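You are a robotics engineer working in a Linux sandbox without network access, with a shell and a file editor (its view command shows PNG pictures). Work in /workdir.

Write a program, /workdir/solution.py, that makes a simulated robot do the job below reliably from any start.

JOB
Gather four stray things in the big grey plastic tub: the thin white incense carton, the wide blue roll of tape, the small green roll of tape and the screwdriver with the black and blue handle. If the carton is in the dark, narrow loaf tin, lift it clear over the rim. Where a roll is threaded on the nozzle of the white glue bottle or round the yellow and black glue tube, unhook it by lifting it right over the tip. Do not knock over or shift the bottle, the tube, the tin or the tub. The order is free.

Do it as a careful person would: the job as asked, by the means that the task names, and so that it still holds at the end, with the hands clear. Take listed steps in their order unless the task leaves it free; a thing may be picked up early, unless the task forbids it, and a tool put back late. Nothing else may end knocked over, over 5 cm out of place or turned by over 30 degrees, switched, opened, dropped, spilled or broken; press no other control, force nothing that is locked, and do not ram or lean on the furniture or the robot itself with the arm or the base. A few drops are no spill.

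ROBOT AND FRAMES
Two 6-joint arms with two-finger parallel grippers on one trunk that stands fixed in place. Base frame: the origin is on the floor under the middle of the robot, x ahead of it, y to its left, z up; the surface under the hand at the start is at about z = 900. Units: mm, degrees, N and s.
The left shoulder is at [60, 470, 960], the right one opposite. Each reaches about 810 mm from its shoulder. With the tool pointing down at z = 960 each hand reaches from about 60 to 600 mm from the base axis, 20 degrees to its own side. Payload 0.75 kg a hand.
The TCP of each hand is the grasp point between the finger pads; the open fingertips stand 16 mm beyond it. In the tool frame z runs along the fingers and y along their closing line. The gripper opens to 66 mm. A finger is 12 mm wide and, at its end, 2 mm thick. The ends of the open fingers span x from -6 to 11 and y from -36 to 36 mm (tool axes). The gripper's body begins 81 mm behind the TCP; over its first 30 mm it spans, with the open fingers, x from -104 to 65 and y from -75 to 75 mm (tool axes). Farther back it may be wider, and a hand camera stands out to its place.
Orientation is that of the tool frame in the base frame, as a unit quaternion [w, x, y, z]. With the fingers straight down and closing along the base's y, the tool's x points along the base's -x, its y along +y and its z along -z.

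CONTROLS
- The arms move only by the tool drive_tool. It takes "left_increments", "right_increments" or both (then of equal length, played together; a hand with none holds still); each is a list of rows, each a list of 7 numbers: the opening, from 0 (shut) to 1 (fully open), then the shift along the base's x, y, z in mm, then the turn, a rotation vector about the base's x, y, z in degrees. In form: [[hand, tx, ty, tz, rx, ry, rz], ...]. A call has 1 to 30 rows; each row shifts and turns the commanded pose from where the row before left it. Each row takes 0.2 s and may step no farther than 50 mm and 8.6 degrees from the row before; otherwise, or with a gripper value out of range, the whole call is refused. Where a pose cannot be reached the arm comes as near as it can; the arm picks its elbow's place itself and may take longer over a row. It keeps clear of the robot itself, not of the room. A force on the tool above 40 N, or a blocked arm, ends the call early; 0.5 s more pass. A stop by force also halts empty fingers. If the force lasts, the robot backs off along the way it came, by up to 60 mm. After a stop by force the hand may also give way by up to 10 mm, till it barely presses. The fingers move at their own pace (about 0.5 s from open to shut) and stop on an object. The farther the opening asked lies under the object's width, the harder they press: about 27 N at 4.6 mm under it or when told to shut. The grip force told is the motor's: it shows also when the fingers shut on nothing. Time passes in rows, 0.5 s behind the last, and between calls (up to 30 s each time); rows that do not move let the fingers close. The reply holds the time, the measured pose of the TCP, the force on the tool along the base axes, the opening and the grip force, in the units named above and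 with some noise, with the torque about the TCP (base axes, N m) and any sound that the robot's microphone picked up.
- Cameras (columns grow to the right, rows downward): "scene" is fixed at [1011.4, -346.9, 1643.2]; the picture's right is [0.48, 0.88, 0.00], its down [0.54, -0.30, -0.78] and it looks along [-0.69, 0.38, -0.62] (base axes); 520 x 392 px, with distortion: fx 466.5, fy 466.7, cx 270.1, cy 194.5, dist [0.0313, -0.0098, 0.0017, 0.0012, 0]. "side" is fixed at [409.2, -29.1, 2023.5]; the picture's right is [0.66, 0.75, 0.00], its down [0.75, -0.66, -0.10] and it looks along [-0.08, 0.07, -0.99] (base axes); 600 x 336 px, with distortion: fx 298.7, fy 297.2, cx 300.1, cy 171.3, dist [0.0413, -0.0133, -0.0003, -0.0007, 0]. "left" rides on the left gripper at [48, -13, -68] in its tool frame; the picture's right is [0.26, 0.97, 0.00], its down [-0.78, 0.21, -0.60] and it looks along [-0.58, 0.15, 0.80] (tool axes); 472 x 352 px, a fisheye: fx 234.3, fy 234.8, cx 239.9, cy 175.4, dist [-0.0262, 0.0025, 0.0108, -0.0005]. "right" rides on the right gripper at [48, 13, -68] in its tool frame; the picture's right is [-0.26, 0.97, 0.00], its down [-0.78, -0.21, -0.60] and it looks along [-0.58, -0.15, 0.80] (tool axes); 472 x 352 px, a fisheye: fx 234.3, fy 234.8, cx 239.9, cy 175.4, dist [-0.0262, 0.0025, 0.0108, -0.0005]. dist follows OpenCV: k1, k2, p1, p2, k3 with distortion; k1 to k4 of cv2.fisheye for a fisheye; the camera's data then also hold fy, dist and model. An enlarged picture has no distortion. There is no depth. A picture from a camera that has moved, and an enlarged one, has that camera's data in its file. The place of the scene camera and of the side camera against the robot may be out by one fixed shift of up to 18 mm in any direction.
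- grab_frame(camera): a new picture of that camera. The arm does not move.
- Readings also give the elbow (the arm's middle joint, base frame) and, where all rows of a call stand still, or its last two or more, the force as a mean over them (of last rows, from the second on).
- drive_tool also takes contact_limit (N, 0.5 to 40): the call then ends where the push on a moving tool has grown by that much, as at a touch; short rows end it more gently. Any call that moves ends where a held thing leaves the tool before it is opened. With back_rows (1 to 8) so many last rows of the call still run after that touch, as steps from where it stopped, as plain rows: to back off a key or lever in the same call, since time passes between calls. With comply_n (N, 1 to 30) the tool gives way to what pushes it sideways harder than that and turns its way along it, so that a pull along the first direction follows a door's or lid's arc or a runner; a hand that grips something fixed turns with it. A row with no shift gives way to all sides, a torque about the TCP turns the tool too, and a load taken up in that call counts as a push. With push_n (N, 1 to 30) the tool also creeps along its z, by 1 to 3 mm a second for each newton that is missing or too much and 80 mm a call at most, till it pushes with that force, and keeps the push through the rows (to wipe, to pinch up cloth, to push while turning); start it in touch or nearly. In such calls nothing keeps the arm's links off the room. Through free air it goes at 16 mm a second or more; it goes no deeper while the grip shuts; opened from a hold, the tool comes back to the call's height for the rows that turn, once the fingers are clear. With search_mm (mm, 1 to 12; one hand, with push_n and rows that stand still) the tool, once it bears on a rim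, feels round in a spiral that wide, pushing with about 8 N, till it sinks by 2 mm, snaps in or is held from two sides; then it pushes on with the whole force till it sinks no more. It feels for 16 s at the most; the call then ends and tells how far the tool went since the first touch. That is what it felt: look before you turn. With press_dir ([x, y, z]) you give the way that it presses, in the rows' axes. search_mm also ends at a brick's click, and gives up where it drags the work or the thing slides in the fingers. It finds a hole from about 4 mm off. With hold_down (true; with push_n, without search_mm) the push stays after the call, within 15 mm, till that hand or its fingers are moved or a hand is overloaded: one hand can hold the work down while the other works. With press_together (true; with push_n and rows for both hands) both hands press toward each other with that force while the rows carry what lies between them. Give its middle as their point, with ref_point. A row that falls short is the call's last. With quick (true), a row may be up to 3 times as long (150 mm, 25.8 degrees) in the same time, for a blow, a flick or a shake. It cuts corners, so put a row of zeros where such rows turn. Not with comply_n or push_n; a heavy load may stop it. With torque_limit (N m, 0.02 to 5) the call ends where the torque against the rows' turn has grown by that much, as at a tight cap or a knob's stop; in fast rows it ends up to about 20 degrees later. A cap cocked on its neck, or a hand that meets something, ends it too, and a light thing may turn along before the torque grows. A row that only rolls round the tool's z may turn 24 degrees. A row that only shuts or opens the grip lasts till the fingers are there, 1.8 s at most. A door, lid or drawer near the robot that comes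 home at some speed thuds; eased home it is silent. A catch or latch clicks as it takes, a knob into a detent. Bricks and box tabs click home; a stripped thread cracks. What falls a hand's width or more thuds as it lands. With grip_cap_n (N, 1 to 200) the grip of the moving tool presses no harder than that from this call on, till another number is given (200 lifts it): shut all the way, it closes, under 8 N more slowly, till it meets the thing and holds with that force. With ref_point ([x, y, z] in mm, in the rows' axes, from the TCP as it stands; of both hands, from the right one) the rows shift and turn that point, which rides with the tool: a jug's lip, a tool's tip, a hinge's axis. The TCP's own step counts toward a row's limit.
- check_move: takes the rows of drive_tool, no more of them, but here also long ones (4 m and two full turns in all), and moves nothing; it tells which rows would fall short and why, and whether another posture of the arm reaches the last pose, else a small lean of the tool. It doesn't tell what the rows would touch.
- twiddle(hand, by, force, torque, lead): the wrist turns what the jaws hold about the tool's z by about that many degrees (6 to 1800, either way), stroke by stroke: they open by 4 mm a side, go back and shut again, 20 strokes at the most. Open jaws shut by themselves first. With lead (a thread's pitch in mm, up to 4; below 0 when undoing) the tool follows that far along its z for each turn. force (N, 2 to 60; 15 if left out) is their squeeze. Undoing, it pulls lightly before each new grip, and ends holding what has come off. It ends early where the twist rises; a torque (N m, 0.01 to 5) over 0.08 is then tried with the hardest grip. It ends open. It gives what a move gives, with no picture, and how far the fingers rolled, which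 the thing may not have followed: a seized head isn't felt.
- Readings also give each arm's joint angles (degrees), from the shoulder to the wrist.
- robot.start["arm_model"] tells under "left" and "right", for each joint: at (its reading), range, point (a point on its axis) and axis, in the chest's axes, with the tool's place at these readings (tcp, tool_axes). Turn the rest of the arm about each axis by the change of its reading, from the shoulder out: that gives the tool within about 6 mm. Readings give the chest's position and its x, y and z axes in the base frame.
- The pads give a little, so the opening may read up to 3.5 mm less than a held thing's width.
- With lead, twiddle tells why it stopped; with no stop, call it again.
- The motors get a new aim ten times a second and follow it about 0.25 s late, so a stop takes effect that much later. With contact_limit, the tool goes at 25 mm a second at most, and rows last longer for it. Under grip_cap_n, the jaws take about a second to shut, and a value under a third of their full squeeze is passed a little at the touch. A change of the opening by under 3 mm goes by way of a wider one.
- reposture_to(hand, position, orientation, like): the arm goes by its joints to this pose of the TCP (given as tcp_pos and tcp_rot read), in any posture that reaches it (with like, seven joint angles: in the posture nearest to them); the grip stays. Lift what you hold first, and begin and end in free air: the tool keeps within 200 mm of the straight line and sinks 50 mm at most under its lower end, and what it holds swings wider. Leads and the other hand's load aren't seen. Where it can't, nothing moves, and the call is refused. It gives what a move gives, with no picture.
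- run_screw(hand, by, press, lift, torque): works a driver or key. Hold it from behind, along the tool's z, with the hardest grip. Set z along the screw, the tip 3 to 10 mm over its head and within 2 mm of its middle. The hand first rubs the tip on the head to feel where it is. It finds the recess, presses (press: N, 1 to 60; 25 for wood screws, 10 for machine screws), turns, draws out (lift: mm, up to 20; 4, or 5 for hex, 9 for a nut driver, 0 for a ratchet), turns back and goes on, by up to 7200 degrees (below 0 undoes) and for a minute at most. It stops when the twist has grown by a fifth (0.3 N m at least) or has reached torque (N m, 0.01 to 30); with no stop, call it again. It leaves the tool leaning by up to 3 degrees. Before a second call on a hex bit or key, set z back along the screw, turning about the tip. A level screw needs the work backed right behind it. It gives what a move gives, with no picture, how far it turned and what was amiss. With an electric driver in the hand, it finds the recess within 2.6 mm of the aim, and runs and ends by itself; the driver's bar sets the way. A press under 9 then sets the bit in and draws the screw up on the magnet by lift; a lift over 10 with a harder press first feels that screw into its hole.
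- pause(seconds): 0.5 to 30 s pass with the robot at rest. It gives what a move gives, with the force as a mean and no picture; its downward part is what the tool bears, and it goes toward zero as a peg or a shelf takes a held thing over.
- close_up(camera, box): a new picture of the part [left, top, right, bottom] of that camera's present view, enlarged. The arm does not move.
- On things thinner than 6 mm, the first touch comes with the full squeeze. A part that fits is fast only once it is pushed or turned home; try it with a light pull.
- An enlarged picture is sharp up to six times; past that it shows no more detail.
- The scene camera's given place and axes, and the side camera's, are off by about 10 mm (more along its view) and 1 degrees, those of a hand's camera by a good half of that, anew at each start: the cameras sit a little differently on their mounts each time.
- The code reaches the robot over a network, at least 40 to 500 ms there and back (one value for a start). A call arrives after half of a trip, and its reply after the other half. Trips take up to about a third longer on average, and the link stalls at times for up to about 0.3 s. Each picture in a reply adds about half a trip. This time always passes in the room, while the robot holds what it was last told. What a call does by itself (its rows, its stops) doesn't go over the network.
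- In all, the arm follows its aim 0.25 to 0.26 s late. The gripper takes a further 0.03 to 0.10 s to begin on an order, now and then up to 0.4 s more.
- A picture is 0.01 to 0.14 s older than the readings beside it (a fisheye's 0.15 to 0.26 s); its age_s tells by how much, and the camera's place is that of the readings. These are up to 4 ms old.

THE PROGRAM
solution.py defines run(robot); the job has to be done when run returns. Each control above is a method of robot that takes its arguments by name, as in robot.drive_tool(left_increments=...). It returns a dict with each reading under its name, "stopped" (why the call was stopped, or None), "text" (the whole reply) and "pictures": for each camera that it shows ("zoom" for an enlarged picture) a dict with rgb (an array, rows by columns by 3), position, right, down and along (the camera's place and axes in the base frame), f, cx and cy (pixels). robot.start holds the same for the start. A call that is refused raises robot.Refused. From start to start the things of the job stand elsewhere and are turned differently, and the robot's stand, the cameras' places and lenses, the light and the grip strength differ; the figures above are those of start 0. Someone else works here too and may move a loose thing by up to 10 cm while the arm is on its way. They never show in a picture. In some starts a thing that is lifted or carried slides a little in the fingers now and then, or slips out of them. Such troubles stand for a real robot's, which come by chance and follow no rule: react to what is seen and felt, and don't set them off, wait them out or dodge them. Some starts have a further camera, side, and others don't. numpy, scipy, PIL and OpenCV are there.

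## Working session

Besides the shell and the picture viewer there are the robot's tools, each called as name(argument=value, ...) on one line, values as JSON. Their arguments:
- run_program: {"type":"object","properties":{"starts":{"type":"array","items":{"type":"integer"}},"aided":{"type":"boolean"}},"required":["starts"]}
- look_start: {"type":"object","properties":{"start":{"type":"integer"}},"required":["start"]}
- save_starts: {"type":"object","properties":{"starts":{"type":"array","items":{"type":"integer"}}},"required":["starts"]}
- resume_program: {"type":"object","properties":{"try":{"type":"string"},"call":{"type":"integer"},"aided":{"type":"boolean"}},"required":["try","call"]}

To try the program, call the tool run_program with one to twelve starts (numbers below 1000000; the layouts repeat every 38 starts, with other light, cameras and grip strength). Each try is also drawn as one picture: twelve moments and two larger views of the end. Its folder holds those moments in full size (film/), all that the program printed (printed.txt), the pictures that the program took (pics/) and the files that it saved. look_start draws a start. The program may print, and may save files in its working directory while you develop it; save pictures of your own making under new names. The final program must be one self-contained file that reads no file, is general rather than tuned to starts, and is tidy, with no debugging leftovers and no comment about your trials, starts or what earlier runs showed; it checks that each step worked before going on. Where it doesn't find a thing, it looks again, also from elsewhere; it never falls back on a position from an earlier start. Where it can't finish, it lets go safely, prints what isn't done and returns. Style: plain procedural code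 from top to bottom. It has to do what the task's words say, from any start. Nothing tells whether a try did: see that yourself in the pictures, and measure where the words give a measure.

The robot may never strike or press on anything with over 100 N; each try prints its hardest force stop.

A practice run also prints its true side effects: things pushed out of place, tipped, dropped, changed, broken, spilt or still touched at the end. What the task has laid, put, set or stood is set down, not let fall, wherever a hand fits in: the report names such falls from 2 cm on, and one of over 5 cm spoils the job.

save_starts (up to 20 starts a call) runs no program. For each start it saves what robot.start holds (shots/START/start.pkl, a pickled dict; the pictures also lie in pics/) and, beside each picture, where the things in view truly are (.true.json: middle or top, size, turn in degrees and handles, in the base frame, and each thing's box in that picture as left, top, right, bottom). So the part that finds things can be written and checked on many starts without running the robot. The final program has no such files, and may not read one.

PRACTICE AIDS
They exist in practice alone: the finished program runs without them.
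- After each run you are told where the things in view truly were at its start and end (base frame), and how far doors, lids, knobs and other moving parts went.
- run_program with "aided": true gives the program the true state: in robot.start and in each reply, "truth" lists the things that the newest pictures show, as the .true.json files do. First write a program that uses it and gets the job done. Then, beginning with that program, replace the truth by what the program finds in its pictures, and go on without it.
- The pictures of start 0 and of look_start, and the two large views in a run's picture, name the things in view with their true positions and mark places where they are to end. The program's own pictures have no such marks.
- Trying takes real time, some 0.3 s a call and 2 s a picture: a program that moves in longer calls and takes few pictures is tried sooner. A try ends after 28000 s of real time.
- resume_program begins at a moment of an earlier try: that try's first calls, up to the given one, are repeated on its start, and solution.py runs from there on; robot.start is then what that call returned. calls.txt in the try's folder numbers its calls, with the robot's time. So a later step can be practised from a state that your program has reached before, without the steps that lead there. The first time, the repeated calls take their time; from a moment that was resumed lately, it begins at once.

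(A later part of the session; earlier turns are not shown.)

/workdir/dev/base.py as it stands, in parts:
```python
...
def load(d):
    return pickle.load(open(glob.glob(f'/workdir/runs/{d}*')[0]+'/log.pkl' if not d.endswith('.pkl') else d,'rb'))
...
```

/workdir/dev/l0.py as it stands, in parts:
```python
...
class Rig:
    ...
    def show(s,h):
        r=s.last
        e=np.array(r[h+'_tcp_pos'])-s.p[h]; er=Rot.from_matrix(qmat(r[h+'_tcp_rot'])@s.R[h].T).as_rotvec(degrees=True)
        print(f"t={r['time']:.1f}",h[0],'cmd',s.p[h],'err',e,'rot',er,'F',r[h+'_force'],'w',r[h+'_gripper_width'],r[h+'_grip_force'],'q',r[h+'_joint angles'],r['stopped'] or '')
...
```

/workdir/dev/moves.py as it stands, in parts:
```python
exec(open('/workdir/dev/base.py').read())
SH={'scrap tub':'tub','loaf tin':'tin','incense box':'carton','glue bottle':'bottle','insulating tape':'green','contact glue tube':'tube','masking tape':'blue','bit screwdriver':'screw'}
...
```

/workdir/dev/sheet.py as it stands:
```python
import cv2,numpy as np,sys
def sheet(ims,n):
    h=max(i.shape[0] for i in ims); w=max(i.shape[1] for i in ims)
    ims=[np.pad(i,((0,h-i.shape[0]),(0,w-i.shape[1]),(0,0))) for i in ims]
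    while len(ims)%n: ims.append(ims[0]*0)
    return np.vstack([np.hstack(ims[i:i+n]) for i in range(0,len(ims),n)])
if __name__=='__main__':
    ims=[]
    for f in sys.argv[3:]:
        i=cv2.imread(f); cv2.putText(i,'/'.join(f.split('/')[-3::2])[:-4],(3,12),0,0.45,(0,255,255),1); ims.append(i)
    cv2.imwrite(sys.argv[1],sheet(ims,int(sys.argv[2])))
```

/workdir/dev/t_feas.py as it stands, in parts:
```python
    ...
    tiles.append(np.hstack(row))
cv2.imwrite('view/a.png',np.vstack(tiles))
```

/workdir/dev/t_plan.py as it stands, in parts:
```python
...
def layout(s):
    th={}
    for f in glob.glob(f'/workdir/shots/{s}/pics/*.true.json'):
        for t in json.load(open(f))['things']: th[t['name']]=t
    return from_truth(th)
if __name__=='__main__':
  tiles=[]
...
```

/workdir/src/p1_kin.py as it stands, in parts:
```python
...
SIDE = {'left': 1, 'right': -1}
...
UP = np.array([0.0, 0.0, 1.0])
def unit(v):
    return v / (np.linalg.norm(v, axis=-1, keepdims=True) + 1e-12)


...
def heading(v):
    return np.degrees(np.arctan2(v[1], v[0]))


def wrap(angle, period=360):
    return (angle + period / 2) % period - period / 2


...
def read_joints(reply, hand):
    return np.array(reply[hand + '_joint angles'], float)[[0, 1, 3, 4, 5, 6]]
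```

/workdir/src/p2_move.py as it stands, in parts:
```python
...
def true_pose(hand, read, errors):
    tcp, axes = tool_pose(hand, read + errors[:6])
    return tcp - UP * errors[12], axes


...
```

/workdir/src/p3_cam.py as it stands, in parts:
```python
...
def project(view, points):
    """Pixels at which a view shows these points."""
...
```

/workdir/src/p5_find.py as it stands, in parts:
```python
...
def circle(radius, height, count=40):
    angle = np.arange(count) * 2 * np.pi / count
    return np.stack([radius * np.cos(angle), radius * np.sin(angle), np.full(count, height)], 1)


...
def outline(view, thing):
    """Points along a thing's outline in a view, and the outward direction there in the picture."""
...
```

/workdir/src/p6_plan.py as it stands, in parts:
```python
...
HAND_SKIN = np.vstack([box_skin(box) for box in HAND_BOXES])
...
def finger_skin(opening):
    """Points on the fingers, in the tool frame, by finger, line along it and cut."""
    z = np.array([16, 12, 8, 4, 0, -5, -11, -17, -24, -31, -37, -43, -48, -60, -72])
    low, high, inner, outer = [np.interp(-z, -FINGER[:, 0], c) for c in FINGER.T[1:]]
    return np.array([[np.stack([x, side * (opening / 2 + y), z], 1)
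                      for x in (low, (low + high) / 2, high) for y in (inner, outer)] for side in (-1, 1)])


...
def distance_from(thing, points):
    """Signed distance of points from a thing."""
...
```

```bash
cd /workdir; cat > dev/show.py <<'E'
exec(open('/workdir/dev/base.py').read())
def fits(run,s): return pickle.load(open(f'/workdir/runs/{run}_start{s}/fits.pkl','rb'))
def draw(f,tag='',thing=None):
    im=f.view.rgb.copy(); im[~f.view.free]=(im[~f.view.free]*0.6+(60,0,0)).astype(np.uint8)
    for t,c in ((f.guess,(255,255,0)),(thing or f.fit,(255,0,255))):
        for p in project(f.view,outline(f.view,t)[0]):
            if np.isfinite(p).all() and abs(p).max()<2000: cv2.circle(im,tuple(np.round(p).astype(int)),1,c,-1)
    cv2.putText(im,f'{tag} {f.call} {f.fit.score:.2f}',(4,14),0,0.5,(0,255,255)); return im
def tile(ims,n=4,name='view/a.png'):
    ims=list(ims)
    while len(ims)%n: ims.append(ims[0]*0)
    cv2.imwrite(name,np.vstack([np.hstack(ims[i:i+n]) for i in range(0,len(ims),n)])[...,::-1])
if __name__=='__main__':
    ims=[]
    for spec in sys.argv[2:]:
        s,k,idx=spec.split(':'); F=[f for f in fits(sys.argv[1],s)[0] if f.guess.kind.startswith(k)]
        ims+=[draw(F[int(i)],s) for i in idx if int(i)<len(F)]
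    tile(ims)
E
python dev/show.py 010 25:c:0135 0:b:0134 5:g:12 0:s:13
```

```text
(no output)
```

View /workdir/view/a.png

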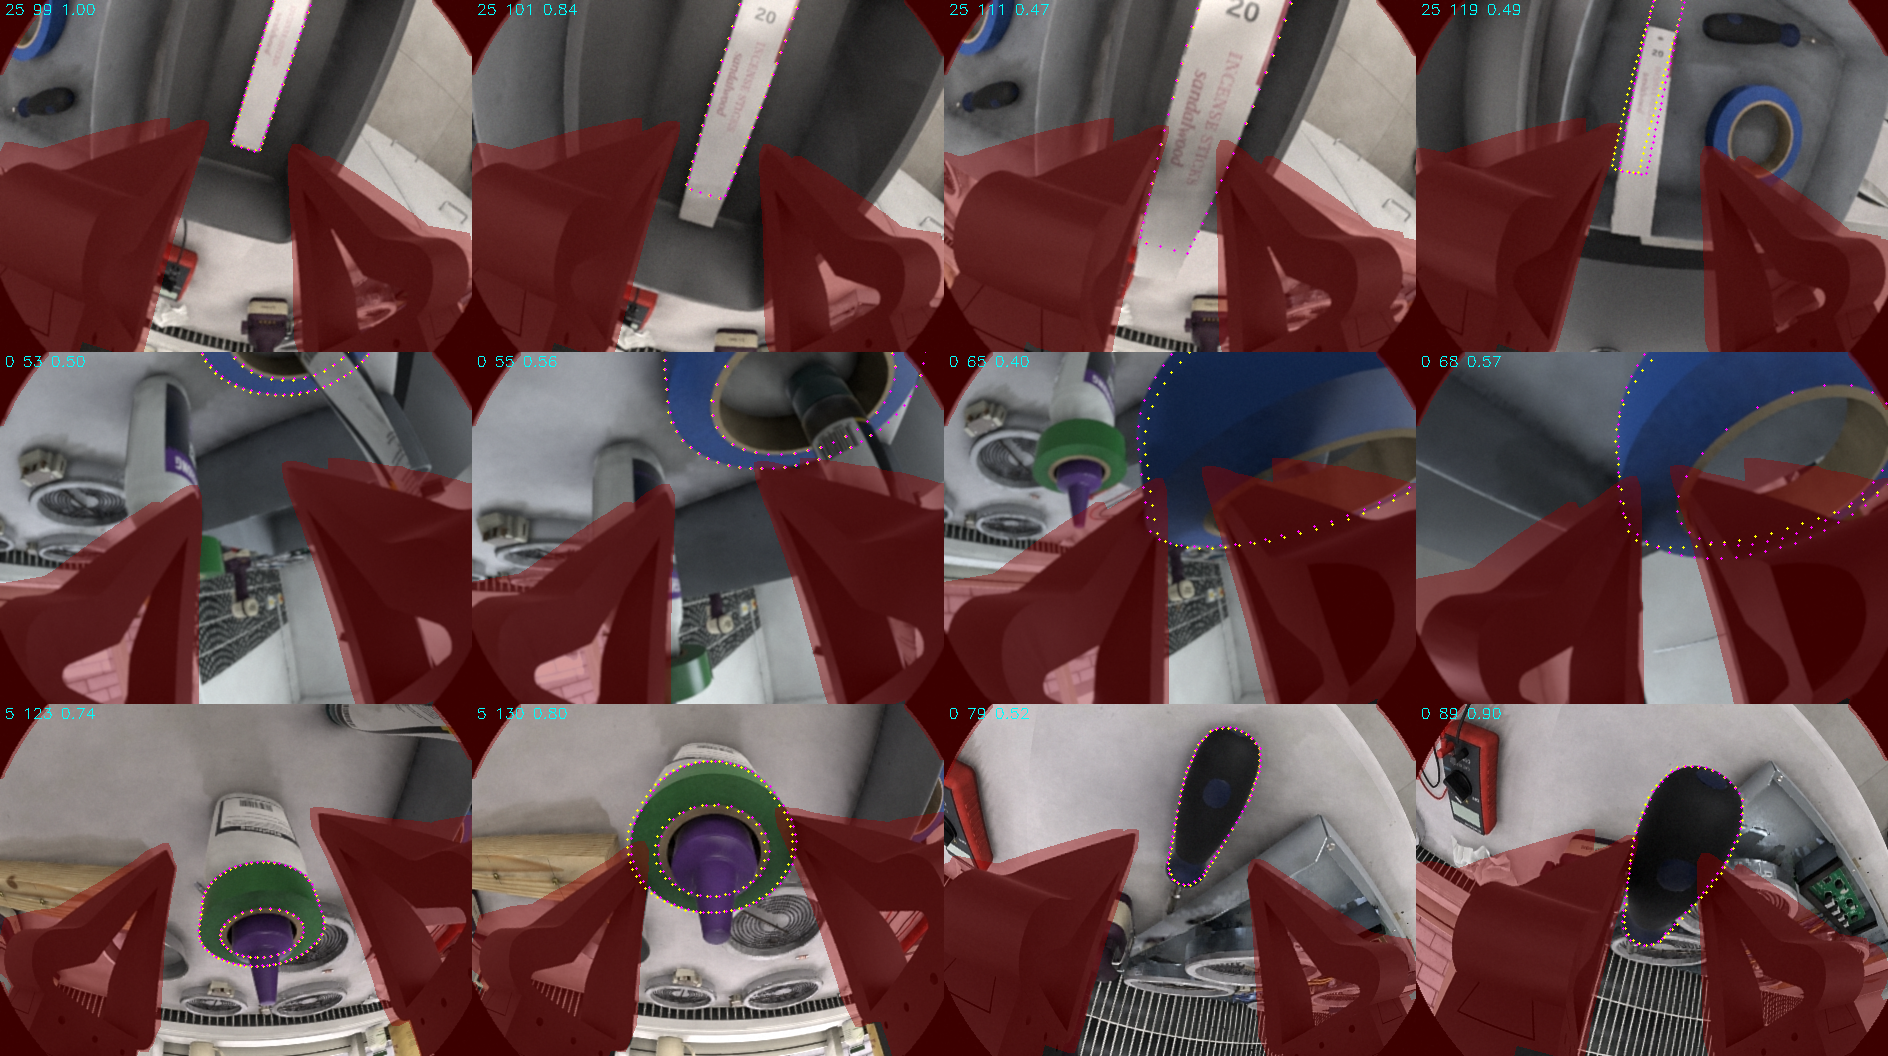

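```bash
cd /workdir; cat > /tmp/d.py <<'E'
exec(open('/workdir/dev/show.py').read().split("if __name__")[0])
rows=[]
for s in (0,1,2,3,5,6,7,9,12,13,16,25):
    L=load(f'/workdir/runs/010_start{s}/log.pkl'); F,rig=fits('010',s)
    c=[i for i,(n,kw,r) in enumerate(L) if n=='drive_tool' and kw.get('right_increments',[[1]])[0][0]==0][0]
    T=lambda i:[t for t in L[i][2]['truth'] if t['name']=='masking tape'][0]
    tcp,R=true_pose('right',read_joints(L[c][2],'right'),rig.errors['right'])
    y=unit(R[:,1]*[1,1,0]); f=np.cross(y,UP); f*=np.sign(f@R[:,2])
    ring=[x for x in F if x.guess.kind=='blue roll'][1].fit.centre; rad=y*np.sign(y@(ring-tcp))
    d=np.array(T(c)['centre'])-T(c-1)['centre']
    fr=[(read_joints(r,h)[2],np.linalg.norm(r[h+'_force'])) for n,kw,r in L[1:] if n=='drive_tool' for h in SIDE]
    fr=np.array(fr); k=fr[:,1]*np.sin(np.radians(fr[:,0]-11.2))
    print(s,'tilt %.0f lean %.0f'%(np.degrees(np.arcsin(-R[2,0])),np.degrees(np.arcsin(rad@R[:,1]*R[2,1]))),'yaw %.0f'%heading(f),'pre fwd %.1f rad %.1f z %.1f'%((ring-tcp)@f,(ring-tcp)@rad,tcp[2]),'shift fwd %.1f rad %.1f'%(d@f,d@rad),'dyaw',T(c)['yaw']-T(c-1)['yaw'],'tilt',T(c)['tilt'],'| min elbow %.0f max F %.0f k %.1f'%(fr[:,0].min(),fr[:,1].max(),k[fr[:,0]<50].max()))
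E
python /tmp/d.py
```

```text
0 tilt 40 lean -0 yaw 75 pre fwd -0.4 rad 47.9 z 920.1 shift fwd -2.4 rad -2.7 dyaw 3.0 tilt 1 | min elbow 29 max F 38 k 17.5
1 tilt 40 lean 0 yaw 60 pre fwd -0.0 rad 47.9 z 919.5 shift fwd -1.7 rad -1.0 dyaw 2.0 tilt 0 | min elbow 30 max F 34 k 17.6
2 tilt 35 lean 5 yaw 64 pre fwd 2.7 rad 47.3 z 921.0 shift fwd -3.6 rad 0.5 dyaw 4.0 tilt 4 | min elbow 27 max F 35 k 17.5
3 tilt 40 lean -0 yaw 60 pre fwd -1.5 rad 47.4 z 920.1 shift fwd 0.0 rad 0.0 dyaw 0.0 tilt 0 | min elbow 30 max F 34 k 15.9
5 tilt 40 lean -0 yaw 45 pre fwd -0.7 rad 46.2 z 920.9 shift fwd -1.4 rad 0.0 dyaw 1.0 tilt 0 | min elbow 17 max F 38 k 17.8
6 tilt 40 lean 5 yaw 49 pre fwd 3.3 rad 47.5 z 921.5 shift fwd -5.7 rad -1.0 dyaw 9.0 tilt 2 | min elbow 28 max F 30 k 15.9
7 tilt 40 lean -0 yaw 75 pre fwd -0.8 rad 46.5 z 920.0 shift fwd -1.9 rad -0.5 dyaw 2.0 tilt 1 | min elbow 26 max F 37 k 21.0
9 tilt 40 lean 0 yaw 75 pre fwd -2.2 rad 47.3 z 919.9 shift fwd 0.8 rad -2.9 dyaw 0.0 tilt 0 | min elbow 31 max F 33 k 15.0
12 tilt 35 lean 6 yaw 49 pre fwd 2.3 rad 47.7 z 921.1 shift fwd -4.3 rad -1.1 dyaw 5.0 tilt 2 | min elbow 29 max F 33 k 15.4
13 tilt 35 lean 6 yaw 34 pre fwd 2.7 rad 47.8 z 920.6 shift fwd -3.0 rad 0.8 dyaw 3.0 tilt 4 | min elbow 31 max F 34 k 17.0
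16 tilt 35 lean 5 yaw 34 pre fwd 2.3 rad 46.7 z 920.7 shift fwd -2.2 rad 0.3 dyaw 2.0 tilt 2 | min elbow 32 max F 36 k 17.8
25 tilt 40 lean -0 yaw 75 pre fwd 0.2 rad 46.4 z 920.5 shift fwd -1.9 rad -0.5 dyaw 3.0 tilt 0 | min elbow 28 max F 34 k 17.0
```

```bash
cd /workdir; cat > /tmp/d.py <<'E'
exec(open('/workdir/dev/show.py').read().split("if __name__")[0])
exec(open('/workdir/dev/t_plan.py').read().split("if __name__")[0].split('\n',1)[1])
for s in (0,1,2,3,5,6,7,9,12,13,16,25):
    L=load(f'/workdir/runs/010_start{s}/log.pkl'); F,rig=fits('010',s); T=layout(s)
    off=np.mean([[x for x in F if x.guess.kind==k][0].guess.centre-T[k].centre for k in ('blue roll','green roll','screwdriver')],0)
    out=[]
    for kind in ('tub','tin'):
        e=rig.things[kind].centre-T[kind].centre-off
        out.append('%s err %.1f %.1f %.1f'%(kind,e[0],e[1],wrap(heading(rig.things[kind].axes[:,0])-heading(T[kind].axes[:,0]),180)))
        best=(99,)
        for i,(n,kw,r) in enumerate(L):
            if n!='drive_tool' or i<50: continue
            h='left' if 'left_increments' in kw else 'right'
            tcp,R=true_pose(h,read_joints(r,h),rig.errors[h]); P=np.vstack([HAND_SKIN,finger_skin(round(r[h+'_gripper_width'])).reshape(-1,3)])
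            d=distance_from(T[kind],tcp-off*[1,1,0]+P@R.T); k=d.argmin(); best=min(best,(d[k],i,h,np.round(P[k]).tolist(),round((tcp+R@P[k])[2])))
        out.append('%.1f call %d %s %s z%d'%best)
    print(s,' | '.join(out))
E
python /tmp/d.py
```

```text
0 tub err -0.5 -0.3 0.0 | 14.2 call 106 left [-7.0, 76.0, -72.0] z994 | tin err -0.5 1.2 -0.5 | 10.8 call 105 left [30.0, -45.0, -48.0] z963
1 tub err 0.4 -0.9 0.0 | 15.5 call 133 right [-27.0, -59.0, -48.0] z979 | tin err -2.6 3.1 0.0 | 9.9 call 104 left [21.0, 42.0, -37.0] z957
2 tub err 1.0 -0.9 0.0 | 13.2 call 68 right [30.0, 76.0, -97.0] z993 | tin err 2.0 -0.4 -0.2 | 13.1 call 104 left [21.0, 42.0, -37.0] z959
3 tub err -0.4 -1.4 -0.8 | 13.9 call 95 left [-27.0, -53.0, -48.0] z978 | tin err 2.6 2.6 -0.8 | 23.5 call 104 left [14.0, 31.0, -11.0] z977
5 tub err -0.6 -1.2 0.0 | 14.7 call 92 left [-19.0, 76.0, -72.0] z996 | tin err -0.6 -0.2 0.0 | 12.4 call 105 left [21.0, -42.0, -37.0] z958
6 tub err -0.5 -0.3 0.0 | 12.6 call 116 left [30.0, -76.0, -72.0] z1003 | tin err -2.0 -0.3 0.2 | 6.7 call 105 left [-27.0, 45.0, -48.0] z967
7 tub err -1.1 -0.8 0.0 | 11.0 call 117 left [-27.0, -45.0, -48.0] z977 | tin err 0.4 -1.3 0.0 | 8.3 call 106 left [30.0, 45.0, -48.0] z967
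9 tub err 0.7 -1.1 0.0 | 9.3 call 94 left [30.0, 53.0, -48.0] z978 | tin err 279.7 -177.1 2.5 | -2.0 call 105 left [67.0, 28.0, -77.0] z949
12 tub err -0.7 -1.2 0.0 | 5.1 call 114 left [30.0, 76.0, -97.0] z979 | tin err -3.7 1.3 0.0 | 10.6 call 104 left [30.0, 45.0, -48.0] z959
13 tub err 0.2 -1.8 0.0 | 14.0 call 91 left [-7.0, 76.0, -72.0] z993 | tin err -4.3 -0.8 0.0 | 11.0 call 103 left [30.0, 45.0, -48.0] z964
16 tub err -0.6 -1.4 -0.2 | 11.4 call 106 left [-19.0, -76.0, -72.0] z996 | tin err -3.1 1.1 0.0 | 5.6 call 105 left [-23.0, -42.0, -37.0] z962
25 tub err -0.1 -1.6 0.0 | 7.7 call 117 left [-27.0, -45.0, -48.0] z972 | tin err 0.4 0.9 -0.5 | 5.4 call 106 left [30.0, 45.0, -48.0] z964
```

```bash
cd /workdir && ls && wc -l src/*.py dev/*.py && cat src/p0_head.py src/p1_kin.py src/p2_move.py
```

```text
cache
dev
pics
runs
shots
solution.py
src
start0
view
    18 src/p0_head.py
    87 src/p1_kin.py
    89 src/p2_move.py
   161 src/p3_cam.py
    69 src/p4_survey.py
   228 src/p5_find.py
   281 src/p6_plan.py
   155 src/p7_job.py
    82 dev/ba.py
    29 dev/ba2.py
    39 dev/base.py
    40 dev/fake.py
    32 dev/kin0.py
    72 dev/l0.py
    40 dev/lib0.py
     4 dev/mkcache.py
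    14 dev/moves.py
    28 dev/proxy.py
    29 dev/replay.py
    11 dev/sheet.py
    18 dev/show.py
  1116 dev/sol_010.py
    35 dev/t_cal.py
    25 dev/t_cal2.py
    42 dev/t_design.py
    27 dev/t_feas.py
    17 dev/t_find.py
    21 dev/t_lag.py
    38 dev/t_plan.py
    20 dev/t_rect.py
    18 dev/t_rect2.py
    22 dev/t_rect3.py
    26 dev/t_sag.py
    23 dev/t_tip.py
     7 dev/table.py
     4 dev/x1.py
    18 dev/x2.py
  2985 total
"""Gather the carton, both rolls of tape and the screwdriver in the grey tub.

The arms first look over the bench.  Those pictures show how the joints and the hand
cameras differ from their readings, and where everything stands.  Each thing is then looked
at from close by, picked up, set down on the floor of the tub and looked for there.
Units: mm, degrees, N.  Poses are true poses in the base frame unless they are called read.
"""
from collections import Counter
from functools import cache
from itertools import product
from types import SimpleNamespace as Record

import cv2
import numpy as np
from scipy.sparse import csr_matrix
from scipy.sparse.csgraph import connected_components
from scipy.spatial.transform import Rotation

# ---------------------------------------------------------------- geometry of the arms

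SIDE = {'left': 1, 'right': -1}
UPPER_ARM, FOREARM, WRIST, ELBOW_BEND = 305.85, 300.0, 199.74, 11.227
JOINT_LOW = np.array([-110, -75, 29, -60, 12, -168])
JOINT_HIGH = np.array([110, 66, 150, 60, 122, 168])
WRIST_REACH = 598.0  # from the shoulder, with the elbow at its least bend
UP = np.array([0.0, 0.0, 1.0])


def unit(v):
    return v / (np.linalg.norm(v, axis=-1, keepdims=True) + 1e-12)


def turn_y(angle):
    c, s = np.cos(np.radians(angle)), np.sin(np.radians(angle))
    return np.array([[c, 0, s], [0, 1, 0], [-s, 0, c]])


def turn_z(angle):
    c, s = np.cos(np.radians(angle)), np.sin(np.radians(angle))
    return np.array([[c, -s, 0], [s, c, 0], [0, 0, 1]])


def turn_by(vector):
    return Rotation.from_rotvec(vector, degrees=True).as_matrix()


def turn_between(before, after):
    return Rotation.from_matrix(after @ before.T).as_rotvec(degrees=True)


def heading(v):
    return np.degrees(np.arctan2(v[1], v[0]))


def wrap(angle, period=360):
    return (angle + period / 2) % period - period / 2


def shoulder(hand):
    return np.array([60.0, 470.0 * SIDE[hand], 960.0])


def tool_axes(yaw, tilt=0, spin=0):
    """Fingers down, leaning by tilt toward the heading yaw, spun about their own line."""
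    return turn_z(yaw) @ turn_y(-tilt) @ turn_z(spin) @ np.diag([-1.0, 1.0, -1.0])


def arm_points(hand, q):
    """Elbow, wrist, TCP and tool axes at the six joint angles q."""
    sense = -SIDE[hand]
    waist = turn_z(sense * q[0])
    elbow = shoulder(hand) + waist @ turn_y(q[1] + ELBOW_BEND)[:, 2] * UPPER_ARM
    forearm = waist @ turn_y(q[1] + q[2])
    wrist = elbow + forearm[:, 2] * FOREARM
    axes = forearm @ turn_z(sense * q[3]) @ turn_y(q[4]) @ turn_z(sense * q[5])
    return elbow, wrist, wrist + axes[:, 2] * WRIST, axes


def tool_pose(hand, q):
    return arm_points(hand, q)[2:]


def joints_for(hand, tcp, axes):
    """Joint angles, elbow up, that give this pose."""
    sense = -SIDE[hand]
    wrist = tcp - axes[:, 2] * WRIST - shoulder(hand)
    cosine = (wrist @ wrist - UPPER_ARM ** 2 - FOREARM ** 2) / (2 * UPPER_ARM * FOREARM)
    bend = np.arccos(np.clip(cosine, -1, 1))
    lean = (np.arctan2(np.hypot(*wrist[:2]), wrist[2])
            - np.arctan2(FOREARM * np.sin(bend), UPPER_ARM + FOREARM * np.cos(bend)))
    bend, lean = np.degrees([bend, lean])
    rest = (turn_z(heading(wrist)) @ turn_y(lean + bend)).T @ axes
    return np.array([sense * heading(wrist), lean - ELBOW_BEND, bend + ELBOW_BEND,
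                     sense * heading(rest[:2, 2]), np.degrees(np.arccos(np.clip(rest[2, 2], -1, 1))),
                     sense * heading([-rest[2, 0], rest[2, 1]])])


def in_range(q):
    return bool(np.all(q > JOINT_LOW) and np.all(q < JOINT_HIGH))


def read_joints(reply, hand):
    return np.array(reply[hand + '_joint angles'], float)[[0, 1, 3, 4, 5, 6]]


# ---------------------------------------------------------------- moving the arms

FULL_OPENING = 66.0
FAST, CARRY, STEADY, SLOW = 40, 25, 12, 5  # mm a row


def true_pose(hand, read, errors):
    tcp, axes = tool_pose(hand, read + errors[:6])
    return tcp - UP * errors[12], axes


def as_read(rig, hand, q):
    """What the joints read when the arm truly has this posture."""
    tcp, axes = tool_pose(hand, q)
    return joints_for(hand, tcp + UP * rig.errors[hand][12], axes) - rig.errors[hand][:6]


def pose_now(rig, hand):
    return true_pose(hand, read_joints(rig.reply, hand), rig.errors[hand])


def joint_lags(rig, hand, q):
    """Friction and weight leave each joint off its aim: by row 0 as it rises, row 1 as it falls."""
    _, wrist, tcp, _ = arm_points(hand, q)
    wrist_out, tcp_out = [np.linalg.norm((p - shoulder(hand))[:2]) / 1000 for p in (wrist, tcp)]
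    droop = 1.5 * (tcp_out - wrist_out)
    return rig.lag[hand] + [[-0.2, -0.15 + 0.7 * wrist_out, 0.0, -0.1, droop - 0.22, -0.2],
                            [0.2, 0.7 + 3.3 * wrist_out, 0.8, 0.1, droop + 0.15, 0.2]]


def reposture(rig, hand, q):
    """Go by the joints to a posture in free air, which also settles what the arm's aim is."""
    aim = as_read(rig, hand, q)
    tcp, axes = tool_pose(hand, aim)
    x, y, z, w = Rotation.from_matrix(axes).as_quat()
    rig.reply = rig.robot.reposture_to(hand=hand, position=tcp.tolist(), orientation=[w, x, y, z],
                                       like=np.insert(aim, 2, 0).tolist())
    rig.aim[hand] = aim


def lead_aims(rig, hand, path, step):
    """Aims, one a row, that draw the joints along the path; and each joint's last one-way run."""
    last, aims, run = read_joints(rig.reply, hand), [rig.aim[hand]], np.zeros(6)
    for q in [as_read(rig, hand, q) for q in np.reshape(path, (-1, 6))]:
        moves = np.abs(q - last) > 0.06
        lead = -np.where(q > last, *joint_lags(rig, hand, q))
        taken_up = np.where(moves, last + lead, aims[-1])
        if step < FAST and np.abs(taken_up - aims[-1]).max() > 0.6:
            aims.append(taken_up)
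        start, goal = aims[-1], np.where(moves, q + lead, taken_up)
        poses = [tool_pose(hand, a) for a in np.linspace(start, goal, 5)]
        size = max(max(np.linalg.norm(p1 - p0), 5 * np.linalg.norm(turn_between(r0, r1)))
                   for (p0, r0), (p1, r1) in zip(poses, poses[1:]))
        aims += list(np.linspace(start, goal, int(4 * size / step) + 2)[1:])
        run = np.where(moves, np.where((q - last) * run > 0, run, 0) + q - last, run)
        last = np.where(moves, q, last)
    return aims, run


def drive(rig, paths, step=FAST, **options):
    """Take each named arm through its joint positions.  False if the move was stopped."""
    plans = {hand: lead_aims(rig, hand, path, step) for hand, path in paths.items()}
    count = max(len(aims) for aims, _ in plans.values()) + 1
    rows = {}
    for hand, (aims, _) in plans.items():
        poses = [tool_pose(hand, a) for a in aims + aims[-1:] * (count - len(aims))]
        rows[hand + '_increments'] = [
            [rig.opening[hand] / FULL_OPENING, *(p1 - p0).tolist(), *turn_between(r0, r1).tolist()]
            for (p0, r0), (p1, r1) in zip(poses, poses[1:])]
    for first in range(0, count - 1, 30):
        rig.reply = rig.robot.drive_tool(**{k: v[first:first + 30] for k, v in rows.items()}, **options)
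        if rig.reply['stopped']:
            rig.aim.update({hand: read_joints(rig.reply, hand) for hand in paths})
            return False
    for hand, (aims, run) in plans.items():
        rig.aim[hand] = aims[-1]
        surprise = read_joints(rig.reply, hand) - aims[-1] - joint_lags(rig, hand, aims[-1])
        rig.lag[hand] += np.clip(surprise, -0.5, 0.5) * [run > 0.25, run < -0.25] * (0.7 if step < FAST else 0.25)
    return True


def straight(hand, start, end, spacing=10):
    """Joint positions along the straight way between two poses."""
    shift, turn = end[0] - start[0], turn_between(start[1], end[1])
    count = int(max(np.linalg.norm(shift), 5 * np.linalg.norm(turn)) / spacing) + 1
    return np.array([joints_for(hand, start[0] + t * shift, turn_by(t * turn) @ start[1])
                     for t in np.arange(1, count + 1) / count])
```

```bash
cd /workdir && cat src/p3_cam.py src/p4_survey.py
```

```text
# ---------------------------------------------------------------- pictures and self-calibration

# Spread of an arm's unknown errors: six joint offsets, shift and turn of its camera, and its sag.
ERROR_SPREAD = np.array([0.8, 0.4, 0.3, 3.0, 1.0, 1.5, 8, 8, 8, 0.5, 0.5, 0.4, 1.0])


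def pixel_rays(lens, pixels):
    """Unit rays, in the camera's axes, through these pixels."""
    x = (np.asarray(pixels, float) - lens.centre) / lens.focal
    if lens.fisheye is None:
        return unit(np.concatenate([x, np.ones_like(x[..., :1])], -1))
    radius = np.linalg.norm(x, axis=-1, keepdims=True) + 1e-9
    angle = radius
    for _ in range(8):
        angle = radius / np.polyval([*lens.fisheye[::-1], 1], angle ** 2)
    return np.concatenate([x * np.sin(angle) / radius, np.cos(angle)], -1)


def project(view, points):
    """Pixels at which a view shows these points."""
    v = (np.asarray(points, float) - view.eye) @ view.axes
    if view.lens.fisheye is None:
        return v[..., :2] / np.maximum(v[..., 2:], 1e-3) * view.lens.focal + view.lens.centre
    radius = np.linalg.norm(v[..., :2], axis=-1, keepdims=True) + 1e-9
    angle = np.arctan2(radius, v[..., 2:])
    bent = angle * np.polyval([*view.lens.fisheye[::-1], 1], angle ** 2)
    return v[..., :2] / radius * bent * view.lens.focal + view.lens.centre


def make_view(picture, hand, reply):
    """A hand camera's picture, with the camera's place as read, in the tool frame."""
    q = read_joints(reply, hand)
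    tcp, tool = tool_pose(hand, q)
    left, _, right = np.linalg.svd(np.stack([picture[k] for k in ('right', 'down', 'along')], 1))
    lens = Record(centre=np.array([picture['cx'], picture['cy']]),
                  focal=np.array([picture['f'], picture.get('fy', picture['f'])]),
                  fisheye=np.array(picture['dist']) if picture.get('model') == 'fisheye' else None)
    return Record(hand=hand, q=q, lens=lens, rgb=np.asarray(picture['rgb']), layers={},
                  opening=reply[hand + '_gripper_width'],
                  mount=tool.T @ (picture['position'] - tcp), mount_axes=tool.T @ left @ right)


def place_view(view, errors):
    view.tcp, view.tool = true_pose(view.hand, view.q, errors)
    view.eye = view.tcp + view.tool @ (view.mount + errors[6:9])
    view.axes = view.tool @ turn_by(errors[9:12]) @ view.mount_axes


def free_pixels(views):
    """Pixels of a hand's camera that show the room: the rest is dark in every view."""
    bright = np.percentile([cv2.GaussianBlur(v.rgb.max(2), (0, 0), 1) for v in views], 90, axis=0)
    _, patches = cv2.connectedComponents((bright < 0.55 * np.percentile(bright, 75)).astype(np.uint8))
    at_border = np.unique(np.concatenate([patches[-1], patches[:, 0], patches[:, -1]]))
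    free = ~np.isin(patches, at_border[at_border > 0])
    return cv2.erode(free.astype(np.uint8), np.ones((5, 5))) > 0


def white_level(views, free):
    """The colour in which a camera shows the light grey of the bench."""
    pixels = np.vstack([v.rgb[free][::7] for v in views]).astype(np.float32)
    low, high = np.percentile(pixels.sum(1), [55, 85])
    return np.median(pixels[(pixels.sum(1) > low) & (pixels.sum(1) <= high)], 0)


def find_features(view):
    grey = cv2.cvtColor(view.rgb, cv2.COLOR_RGB2GRAY)
    inner = cv2.erode(view.free.astype(np.uint8), np.ones((7, 7)))
    sift = cv2.SIFT_create(1200, 3, 0.012, 10, 1.6, cv2.CV_32F, True)
    spots, marks = sift.detectAndCompute(grey, inner)
    marks = np.zeros((0, 128), np.float32) if marks is None else marks
    view.rays = pixel_rays(view.lens, np.reshape([s.pt for s in spots], (-1, 2)))
    view.marks = np.sqrt(marks / (marks.sum(1, keepdims=True) + 1e-6))


def match_views(a, b):
    """Pairs of feature numbers that look alike in two views."""
    if min(len(a.marks), len(b.marks)) < 10:
        return np.zeros((0, 2), int)
    distance = 1 - a.marks @ b.marks.T
    best, (nearest, second) = distance.argmin(1), np.partition(distance, 1, axis=1)[:, :2].T
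    sure = (nearest < 0.6 * second) & (distance.argmin(0)[best] == np.arange(len(best)))
    return np.stack([np.flatnonzero(sure), best[sure]], 1)


def epipolar_miss(eye_a, ray_a, eye_b, ray_b):
    """Angle by which two rays miss each other."""
    base = unit(eye_b - eye_a)
    across_a, across_b = np.cross(base, ray_a), np.cross(base, ray_b)
    size = np.sqrt((across_a ** 2).sum(-1) + (across_b ** 2).sum(-1) + 1e-6)
    return np.degrees((across_a * ray_b).sum(-1, keepdims=True) / size[:, None])


def meeting_points(eyes, rays, track, weight):
    """For each track the point nearest to its rays."""
    across = (np.eye(3) - rays[:, :, None] * rays[:, None, :]) * weight[:, None, None]
    adder = csr_matrix((np.ones(len(track)), (track, np.arange(len(track)))))
    left = (adder @ across.reshape(-1, 9)).reshape(-1, 3, 3) + 1e-9 * np.eye(3)
    return np.linalg.solve(left, (adder @ np.einsum('nij,nj->ni', across, eyes))[..., None])[..., 0]


def robust_step(misses, x, spread, scale, noise):
    """One step of a fit that discounts misses beyond scale; x is expected within spread of 0."""
    miss = misses(x)
    slope = np.stack([(misses(x + step) - miss) * 100 for step in np.diag(spread) / 100], -1)
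    flat, step = slope.reshape(-1, len(x)), np.zeros(len(x))
    for _ in range(6):
        size = ((miss + slope @ step) ** 2).sum(1) / scale ** 2
        weight = np.repeat(1 / (noise * (1 + size)) ** 2, miss.shape[1])
        step = -np.linalg.solve(flat.T @ (flat * weight[:, None]) + np.eye(len(x)),
                                flat.T @ (weight * miss.ravel()) + x / spread)
    return x + step * spread


def calibrate(rig):
    """Fit both arms' errors so that the rays to like features meet, and keep those points."""
    views, spread = rig.views, np.tile(ERROR_SPREAD, 2)
    starts = np.cumsum([0] + [len(v.rays) for v in views])
    owner = np.repeat(np.arange(len(views)), np.diff(starts))
    rays = np.vstack([v.rays for v in views])
    first, second = np.vstack([pairs + starts[[i, j]] for i, j, pairs in rig.matches]).T

    def sights(x, *groups):
        for view in views:
            place_view(view, x[:13] if view.hand == 'left' else x[13:])
        eyes, axes = np.array([v.eye for v in views]), np.array([v.axes for v in views])
        return [part for group in groups for part in
                (eyes[owner[group]], np.einsum('nij,nj->ni', axes[owner[group]], rays[group]))]

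    def pair_misses(x):
        return epipolar_miss(*sights(x, first, second))

    def track_misses(x):
        eyes, lines = sights(x, seen)
        return np.degrees(unit(meeting_points(eyes, lines, track, weight)[track] - eyes) - lines)

    x = np.concatenate([rig.errors['left'], rig.errors['right']])
    for scale in (3, 1.5, 0.7, 0.3, 0.2):
        x = robust_step(pair_misses, x, spread, scale, max(scale, 0.3))
    good = np.abs(pair_misses(x)[:, 0]) < 0.3
    links = csr_matrix((np.ones(good.sum()), (first[good], second[good])), shape=(len(rays),) * 2)
    family = connected_components(links, directed=False)[1]
    seen = np.flatnonzero(np.bincount(family)[family] >= 3)
    track = np.unique(family[seen], return_inverse=True)[1]
    weight = np.ones(len(seen))
    for scale in (1, 0.5, 0.3, 0.3, 0.25, 0.25):
        for _ in range(2):
            eyes, lines = sights(x, seen)
            to_point = meeting_points(eyes, lines, track, weight)[track] - eyes
            miss = np.degrees(np.linalg.norm(unit(to_point) - lines, axis=1))
            weight = 1e5 / (1e4 + (to_point ** 2).sum(1)) / (1 + (miss / scale) ** 2) ** 2
        x = robust_step(track_misses, x, spread, scale, 0.15)
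    rig.errors = {'left': x[:13], 'right': x[13:]}
    eyes, lines = sights(x, seen)
    good = miss < 0.3
    count = np.bincount(track, good)
    mean_line = np.stack([np.bincount(track, good * c) for c in lines.T], 1) / np.maximum(count, 1)[:, None]
    sure = (count >= 3) & (np.linalg.norm(mean_line, axis=1) < np.cos(np.radians(4)))
    rig.points = meeting_points(eyes, lines, track, weight)[sure]
    return {hand: int(sum(views[i].hand == hand for i in owner[seen[good]])) for hand in SIDE}


# ---------------------------------------------------------------- looking over the bench

# Heading from the shoulder toward the middle, reach, height, tilt and spin of the tool.
SURVEY = [(-5, 270, 1250, 35, -120), (0, 400, 1150, 0, -90), (5, 400, 1150, 35, -60),
          (10, 370, 1140, 0, 0), (10, 260, 1290, 30, 20), (5, 330, 1280, 25, 90),
          (15, 440, 1150, 30, 130), (25, 420, 1140, -5, 80), (25, 350, 1160, -5, -30),
          (30, 480, 1170, 15, -90), (40, 440, 1270, 30, -45), (45, 330, 1140, 30, -15),
          (40, 360, 1170, 0, 30), (50, 380, 1280, 25, 90), (45, 520, 1150, 25, 120),
          (55, 460, 1190, 15, 0)]
PARKED = (0, 260, 1200, 0, 0)


def posture(hand, toward, reach, height, tilt, spin):
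    yaw = -SIDE[hand] * toward
    tcp = shoulder(hand) * [1, 1, 0] + turn_z(yaw)[:, 0] * reach + UP * height
    return joints_for(hand, tcp, tool_axes(yaw, tilt, spin * SIDE[hand]))


def beside_fingers(view):
    """Pixels that the fingers, at their present opening, do not hide."""
    shown = np.ones(view.rgb.shape[:2], np.uint8)
    for finger in project(view, view.tcp + finger_skin(round(view.opening)) @ view.tool.T).astype(np.int32):
        for cut in range(finger.shape[1] - 2):
            cv2.fillConvexPoly(shown, cv2.convexHull(finger[:, cut:cut + 2].reshape(-1, 2)), 0)
    return cv2.erode(shown, np.ones((7, 7))) > 0


def take_view(rig, hand):
    view = make_view(rig.robot.grab_frame(camera=hand)['pictures'][hand], hand, rig.reply)
    place_view(view, rig.errors[hand])
    if hand in rig.free:
        view.free, view.white = rig.free[hand] & beside_fingers(view), rig.white[hand]
    return view


def add_view(rig, view):
    """Keep a view for the calibration."""
    find_features(view)
    for number, other in enumerate(rig.views):
        pairs = match_views(view, other)
        if len(pairs) >= 12:
            rig.matches.append((len(rig.views), number, pairs))
    rig.views.append(view)


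def survey(rig):
    """One arm looks from its own side to the middle while the other goes the opposite way."""
    for hand in SIDE:
        reposture(rig, hand, posture(hand, *PARKED))
    views = []
    for left, right in zip(SURVEY, SURVEY[::-1]):
        drive(rig, {'left': posture('left', *left), 'right': posture('right', *right)})
        views += [take_view(rig, hand) for hand in SIDE]
    drive(rig, {hand: posture(hand, *PARKED) for hand in SIDE})
    rig.free = {hand: free_pixels([v for v in views if v.hand == hand]) for hand in SIDE}
    rig.white = {hand: white_level([v for v in views if v.hand == hand], rig.free[hand]) for hand in SIDE}
    for view in views:
        view.free, view.white = rig.free[view.hand], rig.white[view.hand]
        add_view(rig, view)
    return calibrate(rig)


def new_rig(robot):
    return Record(robot=robot, reply=robot.start, aim={}, things={}, views=[], matches=[], free={}, white={},
                  opening={hand: FULL_OPENING for hand in SIDE},
                  lag={hand: np.zeros((2, 6)) for hand in SIDE},
                  errors={hand: np.zeros(13) for hand in SIDE})
```

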